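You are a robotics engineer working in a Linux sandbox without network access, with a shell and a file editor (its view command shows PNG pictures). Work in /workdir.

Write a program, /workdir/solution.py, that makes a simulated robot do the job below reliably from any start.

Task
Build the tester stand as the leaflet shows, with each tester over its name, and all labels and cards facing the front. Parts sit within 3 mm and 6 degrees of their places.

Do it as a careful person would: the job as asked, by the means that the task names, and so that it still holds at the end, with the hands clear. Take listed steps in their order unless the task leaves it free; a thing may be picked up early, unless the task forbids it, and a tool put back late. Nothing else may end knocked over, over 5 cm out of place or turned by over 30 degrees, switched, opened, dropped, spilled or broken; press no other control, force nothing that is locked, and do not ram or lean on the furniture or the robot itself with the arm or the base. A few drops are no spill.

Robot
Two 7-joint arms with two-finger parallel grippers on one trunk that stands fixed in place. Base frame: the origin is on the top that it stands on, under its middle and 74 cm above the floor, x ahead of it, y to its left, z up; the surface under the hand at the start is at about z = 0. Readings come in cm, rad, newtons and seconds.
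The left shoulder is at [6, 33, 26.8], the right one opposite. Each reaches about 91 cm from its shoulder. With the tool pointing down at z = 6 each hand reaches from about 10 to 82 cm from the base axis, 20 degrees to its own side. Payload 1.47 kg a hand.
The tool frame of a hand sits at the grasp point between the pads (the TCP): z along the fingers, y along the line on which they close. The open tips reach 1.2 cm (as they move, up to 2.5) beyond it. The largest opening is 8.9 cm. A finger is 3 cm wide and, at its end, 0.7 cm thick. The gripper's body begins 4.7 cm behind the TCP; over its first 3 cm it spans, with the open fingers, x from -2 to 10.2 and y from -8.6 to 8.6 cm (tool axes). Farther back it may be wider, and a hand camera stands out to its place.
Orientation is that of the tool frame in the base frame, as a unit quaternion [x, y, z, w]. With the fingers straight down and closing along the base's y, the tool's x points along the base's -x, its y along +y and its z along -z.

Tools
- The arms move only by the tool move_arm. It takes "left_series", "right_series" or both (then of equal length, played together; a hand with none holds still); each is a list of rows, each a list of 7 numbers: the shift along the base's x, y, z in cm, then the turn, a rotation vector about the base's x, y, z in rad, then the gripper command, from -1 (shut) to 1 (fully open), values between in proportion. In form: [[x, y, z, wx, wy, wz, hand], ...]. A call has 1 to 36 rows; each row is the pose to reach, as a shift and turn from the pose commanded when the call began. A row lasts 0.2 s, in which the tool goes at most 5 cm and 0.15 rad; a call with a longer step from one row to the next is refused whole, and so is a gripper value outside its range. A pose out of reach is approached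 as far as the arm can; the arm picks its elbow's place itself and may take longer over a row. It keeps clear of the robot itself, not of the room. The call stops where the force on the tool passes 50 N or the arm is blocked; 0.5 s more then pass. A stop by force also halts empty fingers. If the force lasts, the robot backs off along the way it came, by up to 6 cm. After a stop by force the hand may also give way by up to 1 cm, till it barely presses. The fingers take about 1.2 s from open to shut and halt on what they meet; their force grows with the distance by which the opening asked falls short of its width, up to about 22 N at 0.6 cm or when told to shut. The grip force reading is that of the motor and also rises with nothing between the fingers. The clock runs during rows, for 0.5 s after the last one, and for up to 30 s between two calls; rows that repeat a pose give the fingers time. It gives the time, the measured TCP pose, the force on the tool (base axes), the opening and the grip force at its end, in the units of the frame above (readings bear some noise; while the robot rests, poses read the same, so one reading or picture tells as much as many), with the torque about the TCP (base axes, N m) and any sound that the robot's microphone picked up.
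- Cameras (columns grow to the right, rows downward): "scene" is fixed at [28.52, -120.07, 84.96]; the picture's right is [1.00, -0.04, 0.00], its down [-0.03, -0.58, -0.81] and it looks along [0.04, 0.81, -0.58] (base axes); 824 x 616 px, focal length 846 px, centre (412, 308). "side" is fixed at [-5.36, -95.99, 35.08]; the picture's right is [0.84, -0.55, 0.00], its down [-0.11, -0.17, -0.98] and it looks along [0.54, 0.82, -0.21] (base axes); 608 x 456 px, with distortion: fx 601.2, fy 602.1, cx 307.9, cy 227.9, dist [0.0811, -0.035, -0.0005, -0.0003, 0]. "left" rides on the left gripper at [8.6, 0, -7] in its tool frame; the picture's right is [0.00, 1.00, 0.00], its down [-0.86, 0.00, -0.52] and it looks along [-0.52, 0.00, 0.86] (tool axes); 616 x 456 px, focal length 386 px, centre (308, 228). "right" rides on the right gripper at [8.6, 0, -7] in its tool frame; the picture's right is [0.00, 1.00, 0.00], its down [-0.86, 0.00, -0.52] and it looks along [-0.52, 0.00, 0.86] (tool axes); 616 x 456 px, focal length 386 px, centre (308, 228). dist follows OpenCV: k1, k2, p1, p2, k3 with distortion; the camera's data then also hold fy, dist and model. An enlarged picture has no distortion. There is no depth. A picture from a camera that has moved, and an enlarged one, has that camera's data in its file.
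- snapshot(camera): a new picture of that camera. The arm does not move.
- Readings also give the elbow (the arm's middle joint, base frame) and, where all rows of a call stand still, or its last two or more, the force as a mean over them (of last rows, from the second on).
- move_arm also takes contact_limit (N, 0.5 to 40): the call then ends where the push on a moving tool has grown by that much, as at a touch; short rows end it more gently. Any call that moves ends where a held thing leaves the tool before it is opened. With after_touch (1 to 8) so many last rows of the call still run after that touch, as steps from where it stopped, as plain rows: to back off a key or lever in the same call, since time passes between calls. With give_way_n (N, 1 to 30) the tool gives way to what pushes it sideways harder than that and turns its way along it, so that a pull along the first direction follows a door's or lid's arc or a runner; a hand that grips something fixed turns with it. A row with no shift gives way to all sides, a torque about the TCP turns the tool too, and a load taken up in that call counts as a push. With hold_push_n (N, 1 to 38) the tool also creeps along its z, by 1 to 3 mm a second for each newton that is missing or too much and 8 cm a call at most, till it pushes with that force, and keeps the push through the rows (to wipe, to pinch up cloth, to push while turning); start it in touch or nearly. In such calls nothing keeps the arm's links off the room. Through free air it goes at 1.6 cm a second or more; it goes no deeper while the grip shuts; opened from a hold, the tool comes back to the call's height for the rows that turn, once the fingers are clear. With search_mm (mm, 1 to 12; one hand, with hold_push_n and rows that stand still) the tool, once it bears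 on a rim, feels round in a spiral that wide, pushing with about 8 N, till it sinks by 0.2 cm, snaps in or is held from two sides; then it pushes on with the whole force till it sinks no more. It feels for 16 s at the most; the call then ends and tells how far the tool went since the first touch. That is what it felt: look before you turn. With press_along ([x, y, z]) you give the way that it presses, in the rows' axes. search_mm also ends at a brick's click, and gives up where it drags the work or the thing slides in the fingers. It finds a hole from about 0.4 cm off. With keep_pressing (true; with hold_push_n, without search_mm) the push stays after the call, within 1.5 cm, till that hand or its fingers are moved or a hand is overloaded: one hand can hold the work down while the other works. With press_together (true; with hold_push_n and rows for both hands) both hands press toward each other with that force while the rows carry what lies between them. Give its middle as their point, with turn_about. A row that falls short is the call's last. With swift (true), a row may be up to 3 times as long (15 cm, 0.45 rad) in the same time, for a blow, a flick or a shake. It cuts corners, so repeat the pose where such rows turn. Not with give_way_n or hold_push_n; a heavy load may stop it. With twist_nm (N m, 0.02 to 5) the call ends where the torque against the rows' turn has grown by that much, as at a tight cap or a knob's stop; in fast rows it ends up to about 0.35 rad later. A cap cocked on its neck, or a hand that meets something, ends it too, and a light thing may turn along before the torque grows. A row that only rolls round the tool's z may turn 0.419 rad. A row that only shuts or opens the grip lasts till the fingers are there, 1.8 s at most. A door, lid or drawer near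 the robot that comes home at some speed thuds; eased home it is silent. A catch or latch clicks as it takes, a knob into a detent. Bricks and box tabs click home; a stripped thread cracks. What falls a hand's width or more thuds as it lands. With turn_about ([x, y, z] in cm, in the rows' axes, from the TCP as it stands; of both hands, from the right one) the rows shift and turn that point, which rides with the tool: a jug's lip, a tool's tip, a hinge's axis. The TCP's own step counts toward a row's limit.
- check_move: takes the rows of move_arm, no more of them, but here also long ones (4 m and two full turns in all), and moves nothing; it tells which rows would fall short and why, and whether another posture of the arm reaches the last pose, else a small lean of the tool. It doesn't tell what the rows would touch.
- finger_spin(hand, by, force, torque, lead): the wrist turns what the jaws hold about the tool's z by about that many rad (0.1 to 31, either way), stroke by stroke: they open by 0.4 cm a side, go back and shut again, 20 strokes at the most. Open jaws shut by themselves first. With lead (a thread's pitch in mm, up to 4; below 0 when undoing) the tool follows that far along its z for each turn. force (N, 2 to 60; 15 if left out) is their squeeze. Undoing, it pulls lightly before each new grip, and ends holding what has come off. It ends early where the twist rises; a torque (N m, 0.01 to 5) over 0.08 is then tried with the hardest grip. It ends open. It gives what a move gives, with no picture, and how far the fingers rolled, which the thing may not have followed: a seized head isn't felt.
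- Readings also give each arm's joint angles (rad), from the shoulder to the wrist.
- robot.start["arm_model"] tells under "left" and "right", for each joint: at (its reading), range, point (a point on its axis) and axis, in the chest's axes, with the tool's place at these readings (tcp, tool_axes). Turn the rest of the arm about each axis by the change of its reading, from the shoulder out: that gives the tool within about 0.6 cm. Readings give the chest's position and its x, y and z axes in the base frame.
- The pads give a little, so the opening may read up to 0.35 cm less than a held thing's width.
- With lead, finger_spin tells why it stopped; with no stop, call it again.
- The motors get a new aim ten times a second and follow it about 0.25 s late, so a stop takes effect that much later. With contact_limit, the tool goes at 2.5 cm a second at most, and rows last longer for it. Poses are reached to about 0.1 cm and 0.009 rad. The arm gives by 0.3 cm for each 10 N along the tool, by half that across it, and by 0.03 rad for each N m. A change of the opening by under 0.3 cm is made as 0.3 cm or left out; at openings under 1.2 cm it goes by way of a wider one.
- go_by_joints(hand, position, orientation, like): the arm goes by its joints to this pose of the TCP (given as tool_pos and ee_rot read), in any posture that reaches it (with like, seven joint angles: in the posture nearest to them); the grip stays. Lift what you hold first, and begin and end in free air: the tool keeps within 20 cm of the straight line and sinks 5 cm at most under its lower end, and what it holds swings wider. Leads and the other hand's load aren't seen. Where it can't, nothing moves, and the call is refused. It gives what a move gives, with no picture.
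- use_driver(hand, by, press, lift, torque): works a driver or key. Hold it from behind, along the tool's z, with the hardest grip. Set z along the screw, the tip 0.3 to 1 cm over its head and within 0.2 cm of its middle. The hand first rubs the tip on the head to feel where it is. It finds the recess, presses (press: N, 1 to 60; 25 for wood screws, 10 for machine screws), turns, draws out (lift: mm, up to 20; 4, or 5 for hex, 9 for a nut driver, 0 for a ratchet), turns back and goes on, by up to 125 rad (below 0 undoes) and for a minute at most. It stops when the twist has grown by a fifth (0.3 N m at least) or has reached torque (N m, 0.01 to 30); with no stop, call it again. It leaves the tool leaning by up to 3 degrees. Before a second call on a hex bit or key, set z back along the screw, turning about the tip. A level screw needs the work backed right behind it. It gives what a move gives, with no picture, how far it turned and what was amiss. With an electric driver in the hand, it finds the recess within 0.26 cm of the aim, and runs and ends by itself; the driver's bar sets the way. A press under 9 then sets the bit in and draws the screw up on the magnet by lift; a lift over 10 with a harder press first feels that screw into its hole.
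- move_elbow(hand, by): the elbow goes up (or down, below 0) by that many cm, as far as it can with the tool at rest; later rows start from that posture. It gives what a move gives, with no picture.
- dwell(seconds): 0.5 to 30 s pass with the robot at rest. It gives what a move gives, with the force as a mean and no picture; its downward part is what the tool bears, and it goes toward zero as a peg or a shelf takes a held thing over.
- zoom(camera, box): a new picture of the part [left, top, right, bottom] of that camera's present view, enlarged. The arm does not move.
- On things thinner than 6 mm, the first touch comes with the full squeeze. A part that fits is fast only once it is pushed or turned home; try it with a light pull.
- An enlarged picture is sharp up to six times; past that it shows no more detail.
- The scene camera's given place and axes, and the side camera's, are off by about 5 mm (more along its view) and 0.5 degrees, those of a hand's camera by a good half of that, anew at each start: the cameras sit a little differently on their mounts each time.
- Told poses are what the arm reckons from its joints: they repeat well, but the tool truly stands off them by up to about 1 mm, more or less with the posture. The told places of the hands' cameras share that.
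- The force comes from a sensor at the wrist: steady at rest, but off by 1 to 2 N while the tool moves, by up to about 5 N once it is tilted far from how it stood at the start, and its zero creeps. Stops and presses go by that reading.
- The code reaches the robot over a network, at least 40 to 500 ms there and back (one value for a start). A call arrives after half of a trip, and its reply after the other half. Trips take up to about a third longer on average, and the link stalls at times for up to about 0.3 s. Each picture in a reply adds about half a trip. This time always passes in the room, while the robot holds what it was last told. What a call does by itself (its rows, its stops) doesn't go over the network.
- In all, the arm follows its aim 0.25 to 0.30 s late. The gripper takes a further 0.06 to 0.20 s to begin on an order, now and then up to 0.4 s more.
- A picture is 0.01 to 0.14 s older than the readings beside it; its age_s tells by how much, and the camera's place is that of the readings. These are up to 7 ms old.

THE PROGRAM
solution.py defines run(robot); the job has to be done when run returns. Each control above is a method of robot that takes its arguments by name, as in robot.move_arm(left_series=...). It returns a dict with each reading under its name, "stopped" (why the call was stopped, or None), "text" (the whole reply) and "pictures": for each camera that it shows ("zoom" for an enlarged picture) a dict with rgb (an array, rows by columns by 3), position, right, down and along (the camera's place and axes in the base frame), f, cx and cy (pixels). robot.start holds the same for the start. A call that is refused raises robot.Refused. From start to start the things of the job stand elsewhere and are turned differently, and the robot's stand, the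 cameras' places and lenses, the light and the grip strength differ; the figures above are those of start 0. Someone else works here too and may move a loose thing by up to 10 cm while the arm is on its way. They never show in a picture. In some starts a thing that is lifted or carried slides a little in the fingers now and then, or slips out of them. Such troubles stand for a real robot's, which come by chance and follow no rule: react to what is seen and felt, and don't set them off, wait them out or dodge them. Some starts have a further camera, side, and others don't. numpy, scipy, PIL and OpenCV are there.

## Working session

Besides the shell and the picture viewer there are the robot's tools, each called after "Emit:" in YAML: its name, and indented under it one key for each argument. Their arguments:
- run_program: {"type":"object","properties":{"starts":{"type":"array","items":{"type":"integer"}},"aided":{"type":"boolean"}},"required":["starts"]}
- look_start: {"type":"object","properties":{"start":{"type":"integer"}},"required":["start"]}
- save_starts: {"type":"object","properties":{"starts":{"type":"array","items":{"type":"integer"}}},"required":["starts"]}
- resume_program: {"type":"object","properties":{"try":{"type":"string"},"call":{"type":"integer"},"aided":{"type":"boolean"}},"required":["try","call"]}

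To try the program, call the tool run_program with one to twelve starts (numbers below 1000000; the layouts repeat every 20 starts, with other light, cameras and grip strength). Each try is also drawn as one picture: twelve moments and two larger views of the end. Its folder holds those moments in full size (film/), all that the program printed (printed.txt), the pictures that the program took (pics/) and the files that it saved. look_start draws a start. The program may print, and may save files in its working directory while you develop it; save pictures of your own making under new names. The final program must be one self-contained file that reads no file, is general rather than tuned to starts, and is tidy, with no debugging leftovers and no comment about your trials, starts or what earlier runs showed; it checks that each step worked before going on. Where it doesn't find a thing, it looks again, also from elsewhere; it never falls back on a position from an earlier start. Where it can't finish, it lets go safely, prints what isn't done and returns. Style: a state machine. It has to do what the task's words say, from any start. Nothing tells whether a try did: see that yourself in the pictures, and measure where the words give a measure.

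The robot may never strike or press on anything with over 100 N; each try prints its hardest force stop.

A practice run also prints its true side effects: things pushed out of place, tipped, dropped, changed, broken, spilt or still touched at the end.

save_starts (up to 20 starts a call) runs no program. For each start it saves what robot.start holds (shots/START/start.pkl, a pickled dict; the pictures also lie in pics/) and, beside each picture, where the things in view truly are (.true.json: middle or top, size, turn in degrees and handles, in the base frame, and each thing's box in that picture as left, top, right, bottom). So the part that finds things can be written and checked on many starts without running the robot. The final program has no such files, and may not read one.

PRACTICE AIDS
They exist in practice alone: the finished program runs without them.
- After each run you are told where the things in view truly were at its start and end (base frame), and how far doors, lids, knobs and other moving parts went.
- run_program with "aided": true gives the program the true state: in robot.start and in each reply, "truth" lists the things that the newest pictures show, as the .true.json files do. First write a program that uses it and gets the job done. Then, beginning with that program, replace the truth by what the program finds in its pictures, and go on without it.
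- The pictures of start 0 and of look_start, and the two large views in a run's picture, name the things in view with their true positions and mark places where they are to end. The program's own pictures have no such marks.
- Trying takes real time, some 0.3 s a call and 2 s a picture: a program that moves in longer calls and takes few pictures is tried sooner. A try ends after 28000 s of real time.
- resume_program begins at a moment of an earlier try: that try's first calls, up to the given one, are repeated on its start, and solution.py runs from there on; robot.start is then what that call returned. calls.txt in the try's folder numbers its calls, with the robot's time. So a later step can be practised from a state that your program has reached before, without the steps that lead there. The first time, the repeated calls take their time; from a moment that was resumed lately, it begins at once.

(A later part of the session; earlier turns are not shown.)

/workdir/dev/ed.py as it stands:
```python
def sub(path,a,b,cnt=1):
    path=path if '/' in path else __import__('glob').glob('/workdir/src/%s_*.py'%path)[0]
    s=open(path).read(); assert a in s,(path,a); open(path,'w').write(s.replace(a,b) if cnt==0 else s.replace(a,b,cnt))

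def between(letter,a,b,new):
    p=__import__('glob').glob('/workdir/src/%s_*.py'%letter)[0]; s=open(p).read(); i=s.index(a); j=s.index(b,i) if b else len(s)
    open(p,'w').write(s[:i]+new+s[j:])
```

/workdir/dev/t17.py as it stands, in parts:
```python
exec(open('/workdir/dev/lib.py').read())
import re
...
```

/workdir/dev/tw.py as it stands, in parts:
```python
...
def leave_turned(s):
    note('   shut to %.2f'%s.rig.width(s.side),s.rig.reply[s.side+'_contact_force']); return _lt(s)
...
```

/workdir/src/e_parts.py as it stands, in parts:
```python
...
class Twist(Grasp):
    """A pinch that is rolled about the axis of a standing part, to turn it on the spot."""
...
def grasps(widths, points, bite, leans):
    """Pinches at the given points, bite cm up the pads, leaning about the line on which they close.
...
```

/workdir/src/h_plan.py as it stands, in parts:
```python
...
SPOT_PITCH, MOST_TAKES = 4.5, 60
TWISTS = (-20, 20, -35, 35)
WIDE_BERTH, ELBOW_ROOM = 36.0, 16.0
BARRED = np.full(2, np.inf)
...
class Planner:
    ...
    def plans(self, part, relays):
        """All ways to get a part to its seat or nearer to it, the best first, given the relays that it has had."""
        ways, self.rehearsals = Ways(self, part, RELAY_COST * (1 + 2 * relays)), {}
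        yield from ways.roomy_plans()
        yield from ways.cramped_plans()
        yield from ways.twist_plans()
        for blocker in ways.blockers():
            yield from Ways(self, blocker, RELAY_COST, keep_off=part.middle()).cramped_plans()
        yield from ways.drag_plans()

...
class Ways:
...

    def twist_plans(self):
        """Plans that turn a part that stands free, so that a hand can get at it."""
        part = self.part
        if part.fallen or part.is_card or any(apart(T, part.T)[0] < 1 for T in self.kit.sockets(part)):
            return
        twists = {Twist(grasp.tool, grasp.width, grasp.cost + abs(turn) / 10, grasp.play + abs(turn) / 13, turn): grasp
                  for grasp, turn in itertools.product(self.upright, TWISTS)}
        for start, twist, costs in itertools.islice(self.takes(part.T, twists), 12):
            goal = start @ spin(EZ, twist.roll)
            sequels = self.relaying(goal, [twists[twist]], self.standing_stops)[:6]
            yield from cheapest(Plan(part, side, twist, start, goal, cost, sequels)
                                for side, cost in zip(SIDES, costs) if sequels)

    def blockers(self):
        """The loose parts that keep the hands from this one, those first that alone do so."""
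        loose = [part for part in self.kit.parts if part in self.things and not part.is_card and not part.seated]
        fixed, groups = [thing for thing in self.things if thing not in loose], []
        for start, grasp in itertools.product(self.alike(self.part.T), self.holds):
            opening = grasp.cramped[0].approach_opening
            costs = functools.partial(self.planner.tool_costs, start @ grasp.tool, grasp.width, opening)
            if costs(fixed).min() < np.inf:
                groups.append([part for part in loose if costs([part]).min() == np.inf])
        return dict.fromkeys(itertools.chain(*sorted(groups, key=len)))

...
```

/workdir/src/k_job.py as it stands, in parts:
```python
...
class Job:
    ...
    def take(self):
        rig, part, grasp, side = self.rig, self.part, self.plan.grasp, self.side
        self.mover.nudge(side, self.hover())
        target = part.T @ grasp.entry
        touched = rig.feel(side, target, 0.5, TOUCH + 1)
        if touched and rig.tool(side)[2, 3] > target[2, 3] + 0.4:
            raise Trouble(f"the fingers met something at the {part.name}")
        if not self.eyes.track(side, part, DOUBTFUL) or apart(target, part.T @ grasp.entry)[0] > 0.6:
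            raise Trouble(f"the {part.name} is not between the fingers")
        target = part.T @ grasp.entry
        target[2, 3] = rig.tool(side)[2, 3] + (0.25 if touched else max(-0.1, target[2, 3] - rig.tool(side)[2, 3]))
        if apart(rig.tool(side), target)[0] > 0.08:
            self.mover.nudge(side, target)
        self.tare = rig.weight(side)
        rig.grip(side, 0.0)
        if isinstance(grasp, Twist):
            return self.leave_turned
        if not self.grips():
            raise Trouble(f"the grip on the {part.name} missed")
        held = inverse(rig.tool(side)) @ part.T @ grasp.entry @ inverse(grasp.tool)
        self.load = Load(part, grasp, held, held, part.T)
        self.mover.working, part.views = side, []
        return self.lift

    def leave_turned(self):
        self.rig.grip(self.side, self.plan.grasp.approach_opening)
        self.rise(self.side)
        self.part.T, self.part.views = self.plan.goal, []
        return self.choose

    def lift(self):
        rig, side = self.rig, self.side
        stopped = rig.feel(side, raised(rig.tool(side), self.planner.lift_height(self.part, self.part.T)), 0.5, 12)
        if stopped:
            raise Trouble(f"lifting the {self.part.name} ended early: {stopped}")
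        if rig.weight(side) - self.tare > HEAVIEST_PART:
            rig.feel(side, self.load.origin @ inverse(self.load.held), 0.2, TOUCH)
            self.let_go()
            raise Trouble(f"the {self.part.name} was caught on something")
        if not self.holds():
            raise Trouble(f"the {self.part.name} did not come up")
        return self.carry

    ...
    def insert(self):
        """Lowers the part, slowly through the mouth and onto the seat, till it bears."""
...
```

```bash
cd /workdir; cat src/e_parts*
```

```text
# ---------------------------------------------------------------- the kit

STAND_TOP = 2.4
BACK_ROW, MIDDLE_ROW, FRONT_ROW = 4.23, -0.19, -4.4
SOCKET_X, POCKET_X = 9.18, 7.22
CHAMFER = 0.125
TOUCH_SPAN = 1.5
FINGERS_DOWN = pose(turn=[[0, -1, 0], [-1, 0, 0], [0, 0, -1]])

# Colours as shares of the stand's white.
SLATE, GOLD, YELLOW, PLUM = (0.32, 0.38, 0.44), (0.76, 0.61, 0.27), (0.75, 0.64, 0.17), (0.23, 0.11, 0.17)
WINE, BROWN, SKY, WHITE = (0.29, 0.13, 0.16), (0.5, 0.35, 0.24), (0.31, 0.4, 0.48), (0.72, 0.73, 0.74)
ORANGE, GREEN, STRAW, SHEEN = (0.53, 0.29, 0.17), (0.27, 0.37, 0.34), (0.72, 0.65, 0.38), (0.98, 1.02, 1.12)


@dataclass(eq=False)
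class Grasp:
    """The tool's pose in a part's frame, the width between the pads and how much it is disliked.

    The fingers come down play cm wider than that, rolled aside by an angle that the part follows as they shut.
    """
    tool: np.ndarray
    width: float
    cost: float
    play: float = 1.8
    roll: float = 0.0

    @property
    def approach_opening(self):
        return round(min(self.width + self.play, OPEN), 1)

    @property
    def release_opening(self):
        return round(self.width + min(self.play, 1.0), 1)

    def entry(self):
        pivot = shift(z=finger_tip(self.width) - 0.5)
        return self.tool @ pivot @ spin(EX, self.roll) @ inverse(pivot)

    def cramped(self):
        """Its variants for tight spots."""
        rolled = [(play, way * roll, rise) for way in (1, -1)
                  for play, roll, rise in ((1.2, 10, 0), (1.2, 10, 0.22), (1.8, 10, 0), (1.8, 20, 0))]
        return [Grasp(self.tool @ shift(z=-rise), self.width, self.cost + abs(roll) / 10 + 3 * rise, play, roll)
                for play, roll, rise in [(1.0, 0, 0), *rolled]]


class Touch(Grasp):
    """The two fingertips, width apart, set on a part's upper face to drag it."""


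class Twist(Grasp):
    """A pinch that is rolled about the axis of a standing part, to turn it on the spot."""

    @property
    def entry(self):
        return spin(EZ, self.roll) @ self.tool


def grasps(widths, points, bite, leans):
    """Pinches at the given points, bite cm up the pads, leaning about the line on which they close.

    widths maps the hand's turn (0: its camera in front) to the part's width there and a cost.
    A point is an offset from the part's axis toward the camera, a height and a cost.
    """
    found = []
    for (turn, (width, cost)), (offset, height, extra), lean in itertools.product(widths.items(), points, leans):
        pinch = spin(EZ, turn) @ shift(0, -offset, height) @ spin(EX, lean) @ FINGERS_DOWN
        found.append(Grasp(pinch @ shift(z=bite - finger_tip(width)), width, cost + extra + abs(lean) / 40))
    return found


def low_grasps(shape, widths, height):
    """Pinches for a part that lies on its side, with the fingers' ends just above the floor.

    The patch that the pads' lower corners then cover lies at the given height of the part.
    """
    found = []
    leans = [lean * way for lean in (45, 60, 90, 115, 135) for way in (1, -1)]
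    for (turn, width), lean, gap in itertools.product(widths.items(), leans, (0.4, 0.6, 0.8)):
        below_axis = shape.bounds[1][1 if turn % 180 == 0 else 0] - gap
        cos, sin = np.cos(np.radians(lean)), abs(np.sin(np.radians(lean)))
        bite = (below_axis - 1.5 * abs(cos)) / sin
        patch = np.sqrt(2) * cos * (1.5 * sin - bite * abs(cos))
        if below_axis > 0.09:
            found += grasps({turn: width}, [(0, height - patch, 3 * gap)], bite, [lean])
    return found


def with_wide_entries(holds):
    """Adds pinches with the fingers wide apart, which can come down on a card that leans."""
    return holds + [Grasp(grasp.tool, grasp.width, grasp.cost + play / 4, play)
                    for grasp in holds for play in (3.0, 4.5)]


def upended(height):
    """The turn that swaps a part's foot and top."""
    return shift(z=height) @ spin(EX, 180)


def both_ways(width, depth, depth_cost):
    return {0: (width, 0), 180: (width, 0), 90: (depth, depth_cost), 270: (depth, depth_cost)}


class Thing(Placed):
    """Something in the room, with the latest pictures that showed it where it is now.

    colours maps each colour that it has to the range of heights at which it shows.
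    """

    reversible = False

    def __init__(self, name, shape, T=None, colours=()):
        super().__init__(T, shape)
        self.name, self.known, self.views = name, False, []
        self.colours = colours if isinstance(colours, dict) else dict.fromkeys(colours, (-np.inf, np.inf))
        self.corners = box_corners(*shape.bounds)
        self.height, self.is_card = shape.bounds[1][2], bool(shape.bounds[1][1] < 0.25)

    def skin(self):
        return self.shape.hull()

    @property
    def fallen(self):
        return bool(tilt(self.T) > 20)

    def middle(self):
        return carry(self.T, EZ * self.height / 2)

    def paint(self, T, points):
        """Each colour that it has at a pose, and at which of the points (in its own frame) that may show."""
        return [(colour, (points[:, 2] >= low) & (points[:, 2] < high)) for colour, (low, high) in self.colours.items()]

    def displacement(self, A, B):
        """How far the thing's corners at one pose are from its corners at another."""
        gaps = np.linalg.norm(carry(A, self.corners)[:, None] - carry(B, self.corners), axis=-1)
        alike = self.reversible | (self.corners[:, None, 2] == self.corners[:, 2])
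        return np.where(alike, gaps, np.inf).min(axis=1).max()


class Part(Thing):
    """A thing with a seat in the stand's frame, which it enters at the height of the mouth.

    label gives the half width and the range of heights of the writing on its front, if it has one.
    It is let go drop above its seat. The low holds are for when it has fallen over;
    then it is easily taken for being turned by one of the lookalikes.
    """

    def __init__(self, name, shape, seat, mouth, holds, colours=(), label=None, drop=0.0, low_holds=(), lookalikes=()):
        super().__init__(name, shape, colours=colours)
        self.seat, self.depth, self.grasps = pose(seat), mouth - seat[2], holds
        self.label, self.drop, self.low_grasps, self.lookalikes = label, drop, list(low_holds), lookalikes
        self.on_stand = None

    @property
    def seated(self):
        return self.on_stand is not None

    def touches(self):
        """Ways to set the fingertips, one behind the other along the part, on the face that it turns up."""
        size, up = np.ptp(self.corners, axis=0), uppermost(self.T)
        along = max((axis for axis in np.eye(3) if not axis @ up), key=lambda axis: axis @ size)
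        for share, way, lean in itertools.product((0, -0.22, 0.22), (1, -1), (0, -20, 20, -40, 40)):
            point = EZ * self.height / 2 + share * size * along
            near = self.skin[np.abs((self.skin - point) @ along) < 1.7] - point
            face = pose(point + up * (near @ up).max(), np.column_stack([np.cross(way * along, -up), way * along, -up]))
            tip = shift(1.5 * np.sign(lean), 0, -finger_tip(TOUCH_SPAN))
            yield Touch(face @ spin(EY, lean) @ tip, TOUCH_SPAN, 2 * abs(share) + abs(lean) / 40, play=0.0)

    def label_points(self, face, count):
        """A grid on the front (face 1) or back (face -1), where the writing would be."""
        half_width, low, high = self.label
        x, z = np.meshgrid(np.linspace(-half_width, half_width, count), np.linspace(low, high, count))
        return np.stack([x, -face * self.shape.face_depth(x, z), z], axis=-1)


class Post(Part):
    """Both its ends are alike. It mirrors its surroundings, so it has a colour only when it lies under the lights."""

    reversible = True

    def paint(self, T, points):
        return [(SHEEN, np.ones(len(points), bool))] if 50 < tilt(T) < 130 else []


def make_stand():
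    shape = Blocks().add_box((22.4, 11.2, STAND_TOP), radius=0.13, foot_weight=0.1)
    for side in (-1, 1):
        shape.add_square_hole((side * SOCKET_X, BACK_ROW, STAND_TOP), (1.66, 1.46), CHAMFER)
    shape.add_square_hole((0, MIDDLE_ROW, STAND_TOP), (5.92, 4.52), CHAMFER)
    shape.add_square_hole((0, FRONT_ROW, STAND_TOP), (7.19, 0.29), CHAMFER)
    shape.add_oval_hole((-POCKET_X, MIDDLE_ROW, STAND_TOP), (4.08, 2.35), 2.68, CHAMFER)
    shape.add_oval_hole((POCKET_X, MIDDLE_ROW, STAND_TOP), (4.43, 2.67), 3.18, CHAMFER)
    return Thing("stand", shape)


def make_card_board():
    """The board with the holders, less the edges at its back, which the header card hides."""
    shape = Blocks().add_box((20, 17, 0.8), radius=0.15, foot_weight=0.1)
    for size, at in (((18.9, 1.76, 3.0), (0, 6.22)), ((8.2, 1.8, 1.3), (0, -5.8)),
                     ((2.8, 2.6, 2.1), (-6.5, -0.5)), ((2.8, 2.6, 2.1), (6.5, -0.5))):
        shape.add_box(size, (*at, 0.8), 0.12, weight=0.1 if size[0] > 10 else 0.3, foot_weight=0.1)
    shape.edges = shape.edges[shape.edges[:, 1] < 4.5]
    return Thing("card board", shape, colours=[SLATE])


def make_tester_board():
    return Thing("tester board", Blocks().add_box((18, 17, 0.6), radius=0.15, foot_weight=0.1), colours=[SLATE])


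def make_backdrop():
    """The space behind the work that the hands keep out of, for the sake of what stands there."""
    shape = Blocks()
    shape.boxes = [(np.array([x, -90, -1]), np.array([70, 90, z]))
                   for x, z in ((1.5, 7.2), (6, 11.8), (10, 15), (12.5, 19), (15.5, 23), (18.5, 27))]
    return Thing("backdrop", shape)


def make_basket():
    """The basket, with the edges of its front half, its lip and what lies in it."""
    shape = Blocks().add_box((29.7, 22.6, 7.0), (0, 11.3, 0), foot_weight=0.4)
    shape.edges = shape.edges[shape.edges[:, 1] < 12]
    shape.boxes += list(np.array([((-15.1, -0.35, 6), (15.1, 22.8, 7)), ((-12.5, 2.5, 0), (12.5, 20.5, 8.5))]))
    return Thing("basket", shape)


def make_leaflet():
    """The leaflet on its easel, in steps, with the edges round its lower half."""
    shape, (_, back, up) = Blocks(), spin(EX, -30)[:3, :3].T
    shape.boxes = [(np.array([-21, z * up[1] / up[2], 0]), np.array([21, 19.3, z + 1.5]))
                   for z in np.arange(0, 26, 1.5)]
    shape.add_line(-21 * EX + 0.3 * up, 21 * EX + 0.3 * up, -back, -up, detail=5.0)
    for side in (-EX, EX):
        shape.add_line(21 * side, 21 * side + 15 * up, -back, side, detail=5.0)
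    return Thing("leaflet", shape)


def make_trunk():
    shape = Blocks().add_box((10.6, 10.6, 7.9)).add_box((19.4, 5.4, 2.2), (-2.4, 0, 7.9))
    for z in range(10, 40, 3):
        shape.add_box((6.0, 4.6, 3.0), (-0.5 * (z - 8), 0, z))
    return Thing("trunk", shape)


def make_post(name, side):
    shape = Blocks().add_box((0.56, 0.42, 10), weight=0.5, foot_weight=1)
    for flange in (-1, 1):
        shape.add_box((1.6, 0.49, 10), (0, flange * 0.455, 0), 0.08, foot_weight=1)
    widths = both_ways(1.6, 1.4, 0.3)
    holds = grasps(widths, [(0, 8.2, 0)], 1.7, (0, 15, -15, 30, -30, 45, -45, 60, -60))
    low_holds = [grasp for height in (5.0, 7.0, 8.8) for grasp in low_grasps(shape, widths, height)]
    return Post(name, shape, (side * SOCKET_X, BACK_ROW, 0.4), STAND_TOP, holds,
                low_holds=low_holds, lookalikes=[spin(EZ, 90)])


def make_header():
    shape = Sheet().add_box((17.6, 0.3, 17.0))
    shape.add_line(np.array([-8.8, -0.15, 0.5]), np.array([8.8, -0.15, 0.5]), -EY, -EY)
    points = [(0, 15.0, 0), (0, 17.0, 1.5), (-4, 17.0, 2), (4, 17.0, 2)]
    holds = with_wide_entries(grasps({90: (0.3, 0), 270: (0.3, 0)}, points, 2.0, (0, -12, 12, -24)))
    return Part("header card", shape, (0, BACK_ROW, STAND_TOP), 10.6, holds, [PLUM], (6.0, 12.4, 16.2))


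def make_ticket():
    shape = Sheet().add_box((7.0, 0.2, 3.8), foot_weight=1)
    holds = [grasp for x in (2.4, -2.4, 2.8, -2.8, 3.1, -3.1) for grasp in grasps(
        {90: (0.2, 0), 270: (0.2, 0)}, [(x, 3.3, x * x / 12)], 0.6, np.sign(x) * np.array([7, 10, 12, 15, 18, 22]))]
    holds += grasps({90: (0.2, 0), 270: (0.2, 0)}, [(x, 3.3, 2) for x in (0, 1.2, -1.2)], 0.6, (0, 15, -15, 30, -30))
    return Part("price ticket", shape, (0, FRONT_ROW, 1.2), STAND_TOP, with_wide_entries(holds), [YELLOW, STRAW],
                (2.6, 1.9, 3.4), 0.7)


def make_plinth():
    shape = Blocks().add_box((5.8, 4.4, 3.2), radius=0.16, foot_weight=0.7)
    shape.add_oval_hole((0, 0, 3.2), (4.13, 2.645), 2.7, CHAMFER)
    widths = both_ways(5.8, 4.4, 0)
    holds = grasps(widths, [(0, 2.3, 0), (0, 2.7, 0.3)], 0.9, (0, 11, 15, -15, 22, 30, -30, 45, -45))
    holds += grasps(widths, [(0.8, 2.7, 0.5)], 0.9, (7,))
    low_holds = grasps(widths, [(0, 1.6, 0)], 0.9, (90, -90)) + grasps(widths, [(0, 0.7, 0)], 0.9, (135, -135, 180))
    return Part("plinth", shape, (0, MIDDLE_ROW, 1.6), STAND_TOP, holds, [GOLD],
                low_holds=low_holds, lookalikes=[upended(3.2)])


def make_tester(name, shape, body, cap, seat, mouth, hold_height):
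    def widths(height):
        halves = list(shape.half_widths(height + np.linspace(-1.4, 1.4, 9)))
        return both_ways(*np.round(2 * np.max(halves, axis=1), 1), 0)

    leans = (0, 12, 15, -15, 20, 25, 30, -30, 35, -38, 45, -45, 60, -60)
    holds = grasps(widths(hold_height), [(0, hold_height, 0)], 1.7, leans)
    low_holds = [grasp for height in np.linspace(1.5, hold_height, 4)
                 for grasp in low_grasps(shape, widths(height), height)]
    colours = {body: (0, shape.cap_from), cap: (shape.cap_from, np.inf)}
    label = (1.0, 0.3 * shape.bounds[1][2], 0.58 * shape.bounds[1][2])
    return Part(name, shape, seat, mouth, holds, colours, label, low_holds=low_holds)


NIGHT_LOTION = Bottle([(0, 1.77, 1.06), (0.12, 1.86, 1.14), (0.4, 1.93, 1.21), (1.5, 1.99, 1.24), (5.0, 2.02, 1.25),
                       (6.6, 2.0, 1.25), (7.4, 1.96, 1.23), (7.9, 1.87, 1.2), (8.25, 1.68, 1.19), (8.55, 1.33, 1.12),
                       (8.75, 1.07, 1.07), (10.45, 1.02, 1.02), (10.55, 1.0, 1.0), (10.6, 0.88, 0.88)], 2.62, 8.72, 2.0)
HAND_LOTION = Bottle([(0, 1.78, 0.91), (0.12, 1.88, 1.0), (0.4, 1.94, 1.07), (1.5, 1.96, 1.11), (3.0, 1.94, 1.09),
                      (4.2, 1.85, 1.08), (5.4, 1.83, 1.06), (6.6, 1.85, 1.02), (7.4, 1.9, 1.0), (8.0, 1.94, 1.02),
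                      (8.6, 1.79, 1.0), (9.2, 1.57, 0.97), (9.53, 1.35, 0.96), (9.65, 1.11, 0.8), (9.72, 0.44, 0.28)],
                     2.62, 7.88, 2.3)
FOOT_TALC = Bottle([(0, 1.88, 0.99), (0.12, 2.07, 1.18), (0.4, 2.16, 1.28), (1.3, 2.12, 1.28), (2.5, 2.06, 1.27),
                    (3.3, 1.93, 1.19), (4.1, 1.8, 1.14), (4.8, 1.71, 1.11), (5.4, 1.72, 1.1), (6.0, 1.93, 1.19),
                    (6.6, 2.05, 1.29), (8.27, 2.03, 1.29), (8.4, 1.95, 1.21), (8.47, 0.58, 0.43)], 2.84, 6.56, 2.23)


class Kit:
    """The things of the job; parts lists them in the order of the leaflet's steps."""

    def __init__(self):
        self.stand, self.card_board, self.tester_board = make_stand(), make_card_board(), make_tester_board()
        self.backdrop, self.trunk = make_backdrop(), make_trunk()
        self.scenery = {make_basket(): self.stand, make_leaflet(): self.tester_board}
        self.posts = [make_post("right post", 1), make_post("left post", -1)]
        self.header, self.plinth, self.ticket = make_header(), make_plinth(), make_ticket()
        self.testers = [
            make_tester("night lotion", NIGHT_LOTION, WINE, BROWN, (0, MIDDLE_ROW, 3.3), 4.8, 6.3),
            make_tester("foot talc", FOOT_TALC, SKY, WHITE, (POCKET_X, MIDDLE_ROW, 0.9), STAND_TOP, 7.3),
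            make_tester("hand lotion", HAND_LOTION, ORANGE, GREEN, (-POCKET_X, MIDDLE_ROW, 0.9), STAND_TOP, 7.6)]
        self.parts = [*self.posts, self.header, self.plinth, *self.testers, self.ticket]
        self.holders = {self.posts[0]: shift(6.5, -0.5, 0.8), self.posts[1]: shift(-6.5, -0.5, 0.8),
                        self.header: shift(0, 6.22, 0.8), self.ticket: shift(0, -5.8, 0.8)}

    def things(self, *but):
        return [thing for thing in (self.stand, self.card_board, self.tester_board, *self.parts)
                if thing.known and thing not in but]

    def back(self):
        """How far back the stand and the boards reach."""
        return max((carry(base.T, base.corners)[:, 0].max() for base in self.things(*self.parts)), default=38.0)

    def known_scenery(self):
        return [thing for thing in self.scenery if thing.known]

    def obstacles(self, *but):
        """What the hands keep clear of; the backdrop recedes once all the scenery in it is known."""
        scenery = self.known_scenery()
        self.backdrop.T = shift(self.back() + 12 * (len(scenery) == len(self.scenery)))
        return self.things(*but) + scenery + [self.backdrop, self.trunk]

    def home(self, part):
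        return self.card_board if part in self.holders else self.tester_board

    def likely_place(self, thing):
        if thing in self.scenery:
            return np.array([self.back() + 2, 1.2 * self.scenery[thing].T[1, 3], 0])
        if isinstance(thing, Part) and self.home(thing).known:
            return self.home(thing).middle()
        board = self.home(thing) if isinstance(thing, Part) else thing
        return np.array([27.0, {self.stand: 0, self.card_board: 26, self.tester_board: -24}[board], 0])

    def floor(self, thing, places):
        """The heights of the tops that a thing would rest on with its middle over the places."""
        heights = np.zeros(np.shape(places)[:-1])
        for base in self.things(*self.parts) if isinstance(thing, Part) else ():
            top = base.shape.boxes[0][1]
            over = np.all(np.abs(carry(inverse(base.T), places)[..., :2]) < top[:2], axis=-1)
            heights = np.where(over, top[2], heights)
        return heights

    def set_on_floor(self, thing, T):
        """A pose moved up or down till the thing rests on the top below its middle."""
        return raised(T, self.floor(thing, carry(T, EZ * thing.height / 2)) - carry(T, thing.skin)[:, 2].min())

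    def laid_flat(self, thing, T):
        """The pose nearest to a given one at which a thing rests on a face."""
        about = pose(carry(T, EZ * thing.height / 2))
        return self.set_on_floor(thing, about @ turn_onto(T[:3, :3] @ uppermost(T), EZ) @ inverse(about) @ T)

    def has_room(self, thing):
        """Whether a pose is possible: a fallen thing, or a card that is in no slot, can't reach deep into another."""
        foot, skin = carry(thing.T, thing.corners[::2]), carry(thing.T, thing.skin)
        slotted = any(np.abs(carry(inverse(T), foot)[:, 1]).max() < 0.6 and abs(T[:3, 1] @ thing.T[:3, 1]) > 0.95
                      for T in self.sockets(thing))
        loose = not slotted if thing.is_card else thing.fallen
        return not loose or all(other.shape.distance(carry(inverse(other.T), skin)).min() > -0.4
                                for other in self.things(thing) + self.known_scenery())

    def sockets(self, part):
        """The poses that a holder or the stand would give a part."""
        kin = [part] + [post for post in self.posts if part in self.posts and post is not part]
        return ([self.card_board.T @ self.holders[p] for p in kin if p in self.holders and self.card_board.known]
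                + [self.stand.T @ p.seat for p in kin if p in self.parts and self.stand.known])

    def perches(self, card):
        """The poses of a card that has one lower corner in its holder's slot and rests on the slot's other end."""
        half, depth = card.shape.bounds[1][0], {self.header: 3.0, self.ticket: 1.3}[card]
        for side, run in itertools.product((1, -1), np.arange(0.8 * half, 2 * half, 0.4)):
            slope = spin(EY, -side * np.degrees(np.arcsin(depth / run)))
            in_holder = shift(side * half, 0, depth) @ slope @ shift(side * (half - run))
            yield self.card_board.T @ self.holders[card] @ in_holder

    def seats(self, part):
        seat = self.stand.T @ part.seat
        return [seat] if part.label else [seat, seat @ spin(EZ, 180)]

    def mates(self, part):
        """The parts that take a part up."""
        return {self.header: self.posts, self.testers[0]: [self.plinth]}.get(part, [])

    def seat_line(self, part, like):
        """The seat of a part, the same way round as a given pose, under the mouth as that really is."""
        seat = self.stand.T @ part.seat
        mates = self.mates(part)
        if mates and all(mate.seated for mate in mates):
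            tops = np.array([carry(mate.T, EZ * mate.height) for mate in mates])
            seat[:2, 3] = tops.mean(axis=0)[:2]
            if len(tops) == 2:
                across = carry(inverse(seat), tops[0]) - carry(inverse(seat), tops[1])
                seat = seat @ spin(EZ, np.degrees(np.arctan(across[1] / across[0])))
        return seat if seat[:3, 0] @ like[:3, 0] > 0 else seat @ spin(EZ, 180)

    def follow_stand(self):
        for part in self.parts:
            if part.seated:
                part.T = self.stand.T @ part.on_stand
```

```bash
cd /workdir; cp -r src old/src_051; cat dev/ed.py; python3 - <<'E'
import sys
sys.path.insert(0,'/workdir/dev')
from ed import *
between('e','class Twist(Grasp):','def grasps(widths','')
sub('h','TWISTS = (-20, 20, -35, 35)\n','')
sub('h','        yield from ways.twist_plans()\n','')
between('h','    def twist_plans(self):','    def blockers(self):','')
sub('k','''        if isinstance(grasp, Twist):
            return self.leave_turned
''','')
between('k','    def leave_turned(self):','    def lift(self):','')
E
diff -r old/src_051 src; cat src/j_eyes*
```

```text
def sub(path,a,b,cnt=1):
    path=path if '/' in path else __import__('glob').glob('/workdir/src/%s_*.py'%path)[0]
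    s=open(path).read(); assert a in s,(path,a); open(path,'w').write(s.replace(a,b) if cnt==0 else s.replace(a,b,cnt))

def between(letter,a,b,new):
    p=__import__('glob').glob('/workdir/src/%s_*.py'%letter)[0]; s=open(p).read(); i=s.index(a); j=s.index(b,i) if b else len(s)
    open(p,'w').write(s[:i]+new+s[j:])
diff -r old/src_051/e_parts.py src/e_parts.py
56,63d55
< class Twist(Grasp):
<     """A pinch that is rolled about the axis of a standing part, to turn it on the spot."""
< 
<     @property
<     def entry(self):
<         return spin(EZ, self.roll) @ self.tool
< 
< 
diff -r old/src_051/h_plan.py src/h_plan.py
11d10
< TWISTS = (-20, 20, -35, 35)
214d212
<         yield from ways.twist_plans()
380,392d377
< 
<     def twist_plans(self):
<         """Plans that turn a part that stands free, so that a hand can get at it."""
<         part = self.part
<         if part.fallen or part.is_card or any(apart(T, part.T)[0] < 1 for T in self.kit.sockets(part)):
<             return
<         twists = {Twist(grasp.tool, grasp.width, grasp.cost + abs(turn) / 10, grasp.play + abs(turn) / 13, turn): grasp
<                   for grasp, turn in itertools.product(self.upright, TWISTS)}
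<         for start, twist, costs in itertools.islice(self.takes(part.T, twists), 12):
<             goal = start @ spin(EZ, twist.roll)
<             sequels = self.relaying(goal, [twists[twist]], self.standing_stops)[:6]
<             yield from cheapest(Plan(part, side, twist, start, goal, cost, sequels)
<                                 for side, cost in zip(SIDES, costs) if sequels)
diff -r old/src_051/k_job.py src/k_job.py
156,157d155
<         if isinstance(grasp, Twist):
<             return self.leave_turned
164,169d161
< 
<     def leave_turned(self):
<         self.rig.grip(self.side, self.plan.grasp.approach_opening)
<         self.rise(self.side)
<         self.part.T, self.part.views = self.plan.goal, []
<         return self.choose


# ---------------------------------------------------------------- looking

DOUBTFUL, CLUTTERED, SEEN, FOUND, FAIR, SURE = 0.5, 0.58, 0.65, 0.75, 0.82, 0.9
MOUNT_ERROR = [0.3, 0.3, 0.6, 0.3, 0.3, 0.3]
ARM_ERROR = [0.05, 0.05, 0.05, 0.07, 0.07, 0.07]
ARMS_APART = [0.1, 0.1, 0.1, 0.12, 0.12, 0.12]
SOCKETED = [0.1, 0.1, 0.04, 0.4, 0.4, 1.0]
STANDING = [1.0, 1.0, 0.04, 0.2, 0.2, 10]
LYING = [1.0, 1.0, 0.06, 1.0, 1.0, 10]
RESTING = [1.0, 1.0, 0.3, 4, 4, 10]
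TUMBLED = [0.5, 0.5, 0.5, 8, 8, 8]
STAND_ERROR, STAND_PLAY = [0.3, 0.3, 0.1, 0.15, 0.15, 1.0], [0.1, 0.1, 0.03, 0.05, 0.05, 1.0]
SEAT_PLAY = [0.03, 0.03, 0.02, 0.3, 0.3, 0.5]
SLOT_PLAY, SLOT_LEAN = [0.1, 0.03, 0.02, 1.0, 0.3, 0.5], 4.0
MATE_ERROR = [0.1, 0.1, 0.05, 1.0, 1.0, 1.0]
WIDE, NARROW = (1.0, 0.6, 0.3, 0.15, 0.1), (0.3, 0.15, 0.1)
SAGS = (0.0, 0.5, 1.0, 1.5, 2.0, 2.5)
SWINGS = (-6, 6, -14, 14, -25, 25)


def nearer_first(place):
    return SIDES if place[1] > 0 else SIDES[::-1]


class Eyes:
    """Keeps the poses of the things true to what the hands' cameras show."""

    def __init__(self, rig, kit, mover):
        self.rig, self.kit, self.mover = rig, kit, mover

    def picture(self, side, thing, margin=2.0, error=None):
        return self.rig.close_up(side, carry(thing.T, thing.corners), margin, error)

    def settle(self, thing, views, spread, reaches):
        """Fits a thing to pictures, of which the last is trusted most."""
        free = {thing: spread, **{view.error: (ARM_ERROR, view.told) for view in views[:-1]}}
        free.update({view.error: (MOUNT_ERROR, view.told) for view in views if view.mount.white is None})
        for view in views:
            view.error.T = np.eye(4)
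        fit(views, [thing], free, reaches, self.kit.things(thing))

    def ways_to_rest(self, thing):
        """How a thing may rest near its pose, the most bound first: each a pose and its likely error."""
        ways = [(socket @ spin(EZ, 180 * (socket[:3, 0] @ thing.T[:3, 0] < 0)), SOCKETED)
                for socket in self.kit.sockets(thing) if apart(socket, thing.T)[0] < 1.0 and not thing.fallen]
        about = pose(thing.middle())
        ways.append((self.kit.laid_flat(thing, thing.T), (LYING, about) if thing.fallen else STANDING))
        return ways + [(thing.T, (TUMBLED if thing.fallen else RESTING, about))] * isinstance(thing, Part)

    def best_rest(self, thing, views, rating):
        """Gives a thing the pose nearby that explains the pictures best. Returns its rating."""
        best, kept = 0.0, [(thing, thing.T)]
        for (thing.T, spread), reaches in itertools.product(self.ways_to_rest(thing), (NARROW, WIDE)):
            self.settle(thing, views, spread, reaches)
            score = rating()
            if score > best + 0.03 and self.kit.has_room(thing):
                best, kept = score, [(holder, holder.T) for holder in (thing, *(view.error for view in views))]
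            if best > SURE:
                break
        for holder, T in kept:
            holder.T = T
        return best

    def track(self, side, thing, least=SEEN):
        """Refines a thing's pose from where the hand is. Returns whether it is about where it was thought."""
        view, before, others = self.picture(side, thing), thing.T, self.kit.things(thing)
        for views in [thing.views[-2:] + [view]] + [[view]] * bool(thing.views):
            score = self.best_rest(thing, views, lambda: min(support([v], thing, others) for v in views))
            enough = least if has_colours([view], thing, others) else SURE
            if score > enough and thing.displacement(before, thing.T) < 1.0:
                thing.views = views
                self.kit.follow_stand()
                return True
            thing.T = before
        return False

    def overlook(self, sides, at, azimuth=0.0, elevation=72.0):
        """Brings the camera of one of the sides over a place. Returns that side, or None."""
        at = np.array([at[0], at[1], 3.0])
        merit = bearing_merit(at, azimuth, elevation)
        return next((side for side in sides if self.mover.look(side, at, 42, merit)), None)

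    def scan(self, sides, at, thing=None):
        """Pictures of a place from three directions, enlarged if they are to show one thing."""
        posted = (self.overlook(sides, at, *bearing) for bearing in ((-55, 58), (55, 58), (0, 72)))
        return [self.picture(side, thing) if thing else self.rig.snapshot(side) for side in posted if side]

    def inspect(self, part):
        """Measures a fallen part closely and tells its pose from those that look like it."""
        views, others, seen = self.scan(nearer_first(part.middle()), part.middle(), part), self.kit.things(part), []
        for part.T in [part.T @ turn for turn in (np.eye(4), *part.lookalikes)]:
            self.best_rest(part, views, lambda: support(views, part, others))
            seen.append((evidence(views, part, others), part.T))
        part.T = max(seen, key=lambda entry: entry[0])[1]
        self.best_rest(part, views, lambda: support(views, part, others))
        part.views = [view for view in views if support([view], part, others) > FOUND]
        if len(part.views) < 2:
            part.known = False
            raise Trouble(f"it is not clear how the {part.name} lies")

    def weigh(self, thing, views):
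        """How well pictures show a thing near its pose, and those that do; in doubt a closer look decides.

        From above a card looks like a slot, so it is in doubt till its printed front has been seen.
        """
        others, side = self.kit.things(thing), views[-1].side
        score = self.best_rest(thing, views, lambda: support(views, thing, others, least=0.45))
        if score < DOUBTFUL or not (self.face(side, thing) if thing.is_card else has_colours(views, thing, others)):
            return 0.0, []
        if score < SURE or thing.is_card:
            close = self.picture(side, thing)
            if is_clear(close, thing, others):
                wide, views = views, views + [close]
                score = self.best_rest(thing, views, lambda: np.average(
                    [support(wide, thing, others, least=0.45), support([close], thing, others)], weights=(1, 2)))
            if thing.is_card and not (has_colours([close], thing, others) and shows_print(close, thing, others)):
                return 0.0, []
        return score, [view for view in views if support([view], thing, others, least=0.45) > FOUND]

    def search(self, thing, views, near):
        """Looks for a thing in pictures of a place: in its sockets, standing, fallen. Returns whether it is there."""
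        kit, before = self.kit, thing.T
        free = [T for T in kit.sockets(thing) if all(apart(T, part.T)[0] > 1 for part in kit.things(thing))]
        best, best_pose, best_views = 0.0, None, []
        upright = FOUND if isinstance(thing, Part) else CLUTTERED
        for tries, least, enough in ((free, SEEN, SEEN), (guesses(views, thing, kit, near, False), upright, SURE),
                                     (guesses(views, thing, kit, near, True), FOUND, SURE)):
            for thing.T in itertools.islice(tries, 8):
                score, showing = self.weigh(thing, views)
                if score > max(best, least):
                    best, best_pose, best_views = score, thing.T, showing
                if best > enough:
                    break
            if best > min(enough, FAIR):
                break
        if best_pose is None:
            thing.T = before
            return False
        thing.T, thing.views, thing.known = best_pose, best_views, True
        if isinstance(thing, Part) and thing.displacement(before, thing.T) > 0.6:
            thing.on_stand = None
        kit.follow_stand()
        return True

    def has_strayed(self, thing, views):
        """Whether the pictures show the place of a thing well, and show that it is not there."""
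        others = self.kit.things(thing)
        clear = [view for view in views if view.mount.white is not None and is_clear(view, thing, others)]
        return bool(clear) and (support(clear, thing, others, 0.3) < 0.45 or not has_colours(clear, thing, others))

    def take_stock(self, sides, at, *but):
        """Looks a place over and finds anew what has strayed there. Returns the pictures."""
        views = self.scan(sides, at)
        for thing in self.kit.things(*but):
            if self.has_strayed(thing, views):
                self.search(thing, views, thing.middle())
        return views

    def hunt(self, thing, near, sides=None):
        """Searches for a thing around a place, and then all over the table."""
        thing.known = False
        everywhere = [np.array([27.0, y, 0]) for y in (-28, 0, 28)]
        for place in [near] + sorted(everywhere, key=lambda place: abs(place[1] - near[1])):
            views = self.take_stock(sides or nearer_first(place), place)
            if views and self.search(thing, views, place):
                return views
        raise Trouble(f"the {thing.name} is not to be seen")

    def find(self, thing, sides=None):
        """Finds a thing where it was, or else wherever it is."""
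        near = thing.middle() if thing.known else self.kit.likely_place(thing)
        side = thing.known and self.overlook(sides or nearer_first(near), near)
        if not (side and self.track(side, thing)):
            self.hunt(thing, near, sides)

    def find_scenery(self):
        """Finds what stands behind the work, so that the hands may go nearer to it."""
        for thing in self.kit.scenery:
            if not thing.known:
                place = self.kit.likely_place(thing)
                views = self.scan(nearer_first(place), place)
                if views:
                    self.search(thing, views, place)

    def calibrate(self, side):
        """Finds how a camera sits on its hand, from views of the stand from several sides."""
        stand, mount, views = self.kit.stand, self.rig.mount[side], []
        middle = carry(stand.T, EZ * STAND_TOP)
        for azimuth, elevation, distance in ((0, 82, 34), (-75, 58, 35), (0, 50, 38), (75, 58, 35)):
            if self.mover.look(side, middle, distance, bearing_merit(middle, azimuth, elevation)):
                views.append(self.picture(side, stand, 1.5))
        for errors, reaches in (({}, WIDE), ({view.error: (ARM_ERROR, view.told) for view in views}, NARROW[1:])):
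            stand.T = levelled(stand.T, 0.0)
            fit(views, [stand], {stand: [1.0, 1.0, 0.03, 0.02, 0.02, 3.0], mount: MOUNT_ERROR, **errors}, reaches)
        if len(views) < 3 or min(support([view], stand) for view in views) < SEEN:
            return False
        plain = carry(stand.T, list(itertools.product((-7, -4, 4, 7), (-3, 3), [STAND_TOP])))
        mount.white = np.median(np.vstack([sample(view.rgb, view.project(plain)[0]) for view in views]), axis=0)
        stand.views = []
        return True

    def face(self, side, part):
        """Brings a camera to where it sees a card's front or a tester's face well. Returns whether it could."""
        others = self.kit.things(part)

        def merit(eye):
            ray = unit(carry(inverse(part.T), eye) - EZ * part.height / 2)
            points = carry(part.T, part.label_points(-np.sign(ray[1]), 3))
            hidden = np.any([thing.hides(points.reshape(-1, 3), eye, 0.3) for thing in others], axis=0)
            return -np.inf if part.is_card and ray[1] > -0.15 else 6 * abs(ray[1]) * (1 - 1.5 * hidden.mean())
        return self.mover.look(side, part.middle(), 38, merit)

    def read_label(self, part):
        """Turns a part's frame so that its front is the printed face. Returns whether it could tell."""
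        seen = False
        for side in nearer_first(part.middle()):
            if self.face(side, part) and self.track(side, part):
                seen, printed = True, shows_print(part.views[-1], part, self.kit.things(part))
                if printed is not None:
                    from_front = carry(inverse(part.T), part.views[-1].eye)[1] < 0
                    part.T = part.T @ spin(EZ, 0 if printed == from_front else 180)
                    return True
        if not seen:
            part.known = False
            raise Trouble(f"the {part.name} is not seen from its face")
        return False

    def watch_seat(self, watcher, part, azimuth):
        """Brings the free hand's camera to where it sees a part over its seat. Returns whether it could."""
        stand = self.kit.stand
        mouth = carry(stand.T @ part.seat, EZ * (part.depth + 1))
        keys = carry(raised(stand.T @ part.seat, part.depth + 0.3), part.corners[::2] * [1.05, 1.05, 0])
        blockers = self.kit.things(part, stand, *self.kit.posts) + [self.mover.hand(other(watcher))]
        outward = -np.sign(self.rig.shoulder[watcher][1])
        bearing = bearing_merit(mouth, heading(stand.T) + 90 + outward * (90 - azimuth), 40)

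        def merit(eye):
            return bearing(eye) - 4 * np.any([thing.hides(keys, eye, 0.1) for thing in blockers], axis=0).mean()
        return self.mover.look(watcher, mouth, 40, merit)

    def seat_pictures(self, side, part):
        """Pictures of a part and its seat from one place: a wide one and close ones of what has to meet."""
        error, stand = Placed(), self.kit.stand
        mouth = raised(stand.T @ part.seat, part.depth)
        groups = np.split(part.corners[::2], 2 if part is self.kit.header else 1)
        whole = np.vstack([carry(part.T, part.corners), carry(stand.T, stand.corners)])
        return [self.rig.close_up(side, whole, 1.0, error)] + [
            self.rig.close_up(side, np.vstack([carry(part.T, group), carry(mouth, group)]), 3.0, error)
            for group in groups]

    def fit_load(self, tool, load, views):
        """Finds how a part lies in the fingers, where it may have slid. Returns whether it is there."""
        part, others = load.part, self.kit.things(load.part)
        sagged = [raised(tool @ load.gripped, -sag) for sag in SAGS]
        tries = [(*load.pinched(tool, T), NARROW) for T in [tool @ load.held, *sagged]]
        score = best_fit(views, part, tries, others, 0.96)
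        if score < FAIR:
            tips = tool @ shift(z=finger_tip(load.grasp.width) - 1)
            swung = [tips @ spin(EY, swing) @ inverse(tips) @ T for swing in (0, *SWINGS) for T in sagged[::2]]
            tries = [(*load.pinched(tool, part.T), NARROW[2:])] + [(*load.pinched(tool, T), WIDE[1:]) for T in swung]
            score = best_fit(views, part, tries, others, FAIR)
        if score < SEEN:
            part.T = tool @ load.held
        load.held = inverse(tool) @ part.T
        return score >= SEEN

    def check_load(self, side, load):
        """Looks whether a hand still holds its part, and how."""
        tool = self.rig.tool(side)
        load.part.T = tool @ load.held
        return self.fit_load(tool, load, [self.picture(side, load.part, 3.0)])

    def measure_load(self, side, load, azimuths):
        """Measures a held part against the stand with both hands' cameras. Returns whether both were seen."""
        kit, rig, part, stand = self.kit, self.rig, load.part, self.kit.stand
        tool = rig.tool(side)
        part.T, stand.T = tool @ load.held, levelled(stand.T, 0.0)
        watched = [view for azimuth in azimuths if self.watch_seat(other(side), part, azimuth)
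                   for view in self.seat_pictures(other(side), part)]
        views = watched + self.seat_pictures(side, part)
        free = {stand: STAND_ERROR, **{view.error: (ARMS_APART, view.told) for view in watched}}
        mates = [mate for mate in kit.mates(part) if mate.seated]
        fit(views, [stand], free, WIDE, kit.things(stand))
        kit.follow_stand()
        if support(views, stand, kit.things(stand)) < SEEN:
            stand.known = False
            raise Trouble("the stand has moved")
        if not self.fit_load(tool, load, views):
            return False
        part.T, free[part] = load.pinched(tool, part.T)
        free.update({mate: MATE_ERROR for mate in mates})
        fit(views, [stand, part, *mates], free, NARROW[1:], kit.things())
        for mate in mates:
            mate.on_stand = inverse(stand.T) @ mate.T
        kit.follow_stand()
        load.held, stand.views = inverse(tool) @ part.T, []
        return True

    def measure_seated(self, parts, views):
        """Measures parts that stand in their seats. Returns those that the pictures show there."""
        kit, stand = self.kit, self.kit.stand
        free = {stand: STAND_PLAY, **{view.error: (ARMS_APART, view.told) for view in views}}
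        fit(views, [stand], free, NARROW, kit.things(stand))
        kit.follow_stand()
        return [part for part in parts if self.fit_seated(part, views) > SEEN]

    def fit_seated(self, part, views):
        """Fits a part within the play of its seat, unless the pictures clearly show it elsewhere."""
        seat, others = self.kit.seat_line(part, part.T), self.kit.things(part)
        leans = (0, -SLOT_LEAN, SLOT_LEAN) if part is self.kit.ticket else (0,)
        play = SLOT_PLAY if part is self.kit.ticket else SEAT_PLAY
        snug = best_fit(views, part, [(seat @ spin(EX, lean), play, NARROW) for lean in leans], others, SURE)
        if snug < FAIR:
            in_seat = part.T
            loose = best_fit(views, part, [(seat, RESTING, WIDE)], others, SURE)
            if loose > snug + 0.2 and part.T[2, 3] > seat[2, 3] - 0.15:
                return loose
            part.T = in_seat
        return snug

    def front_pictures(self, parts):
        """Pictures of the stand and of parts on it, from the front left and the front right."""
        stand, views = self.kit.stand, []
        middle = carry(stand.T, EZ * 7)
        for side, azimuth in zip(SIDES, (-28, 28)):
            if self.mover.look(side, middle, 44, bearing_merit(middle, heading(stand.T) + 90 + azimuth, 42)):
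                error = Placed()
                views += [self.picture(side, thing, 2.5, error) for thing in (stand, *parts)]
        return views
```

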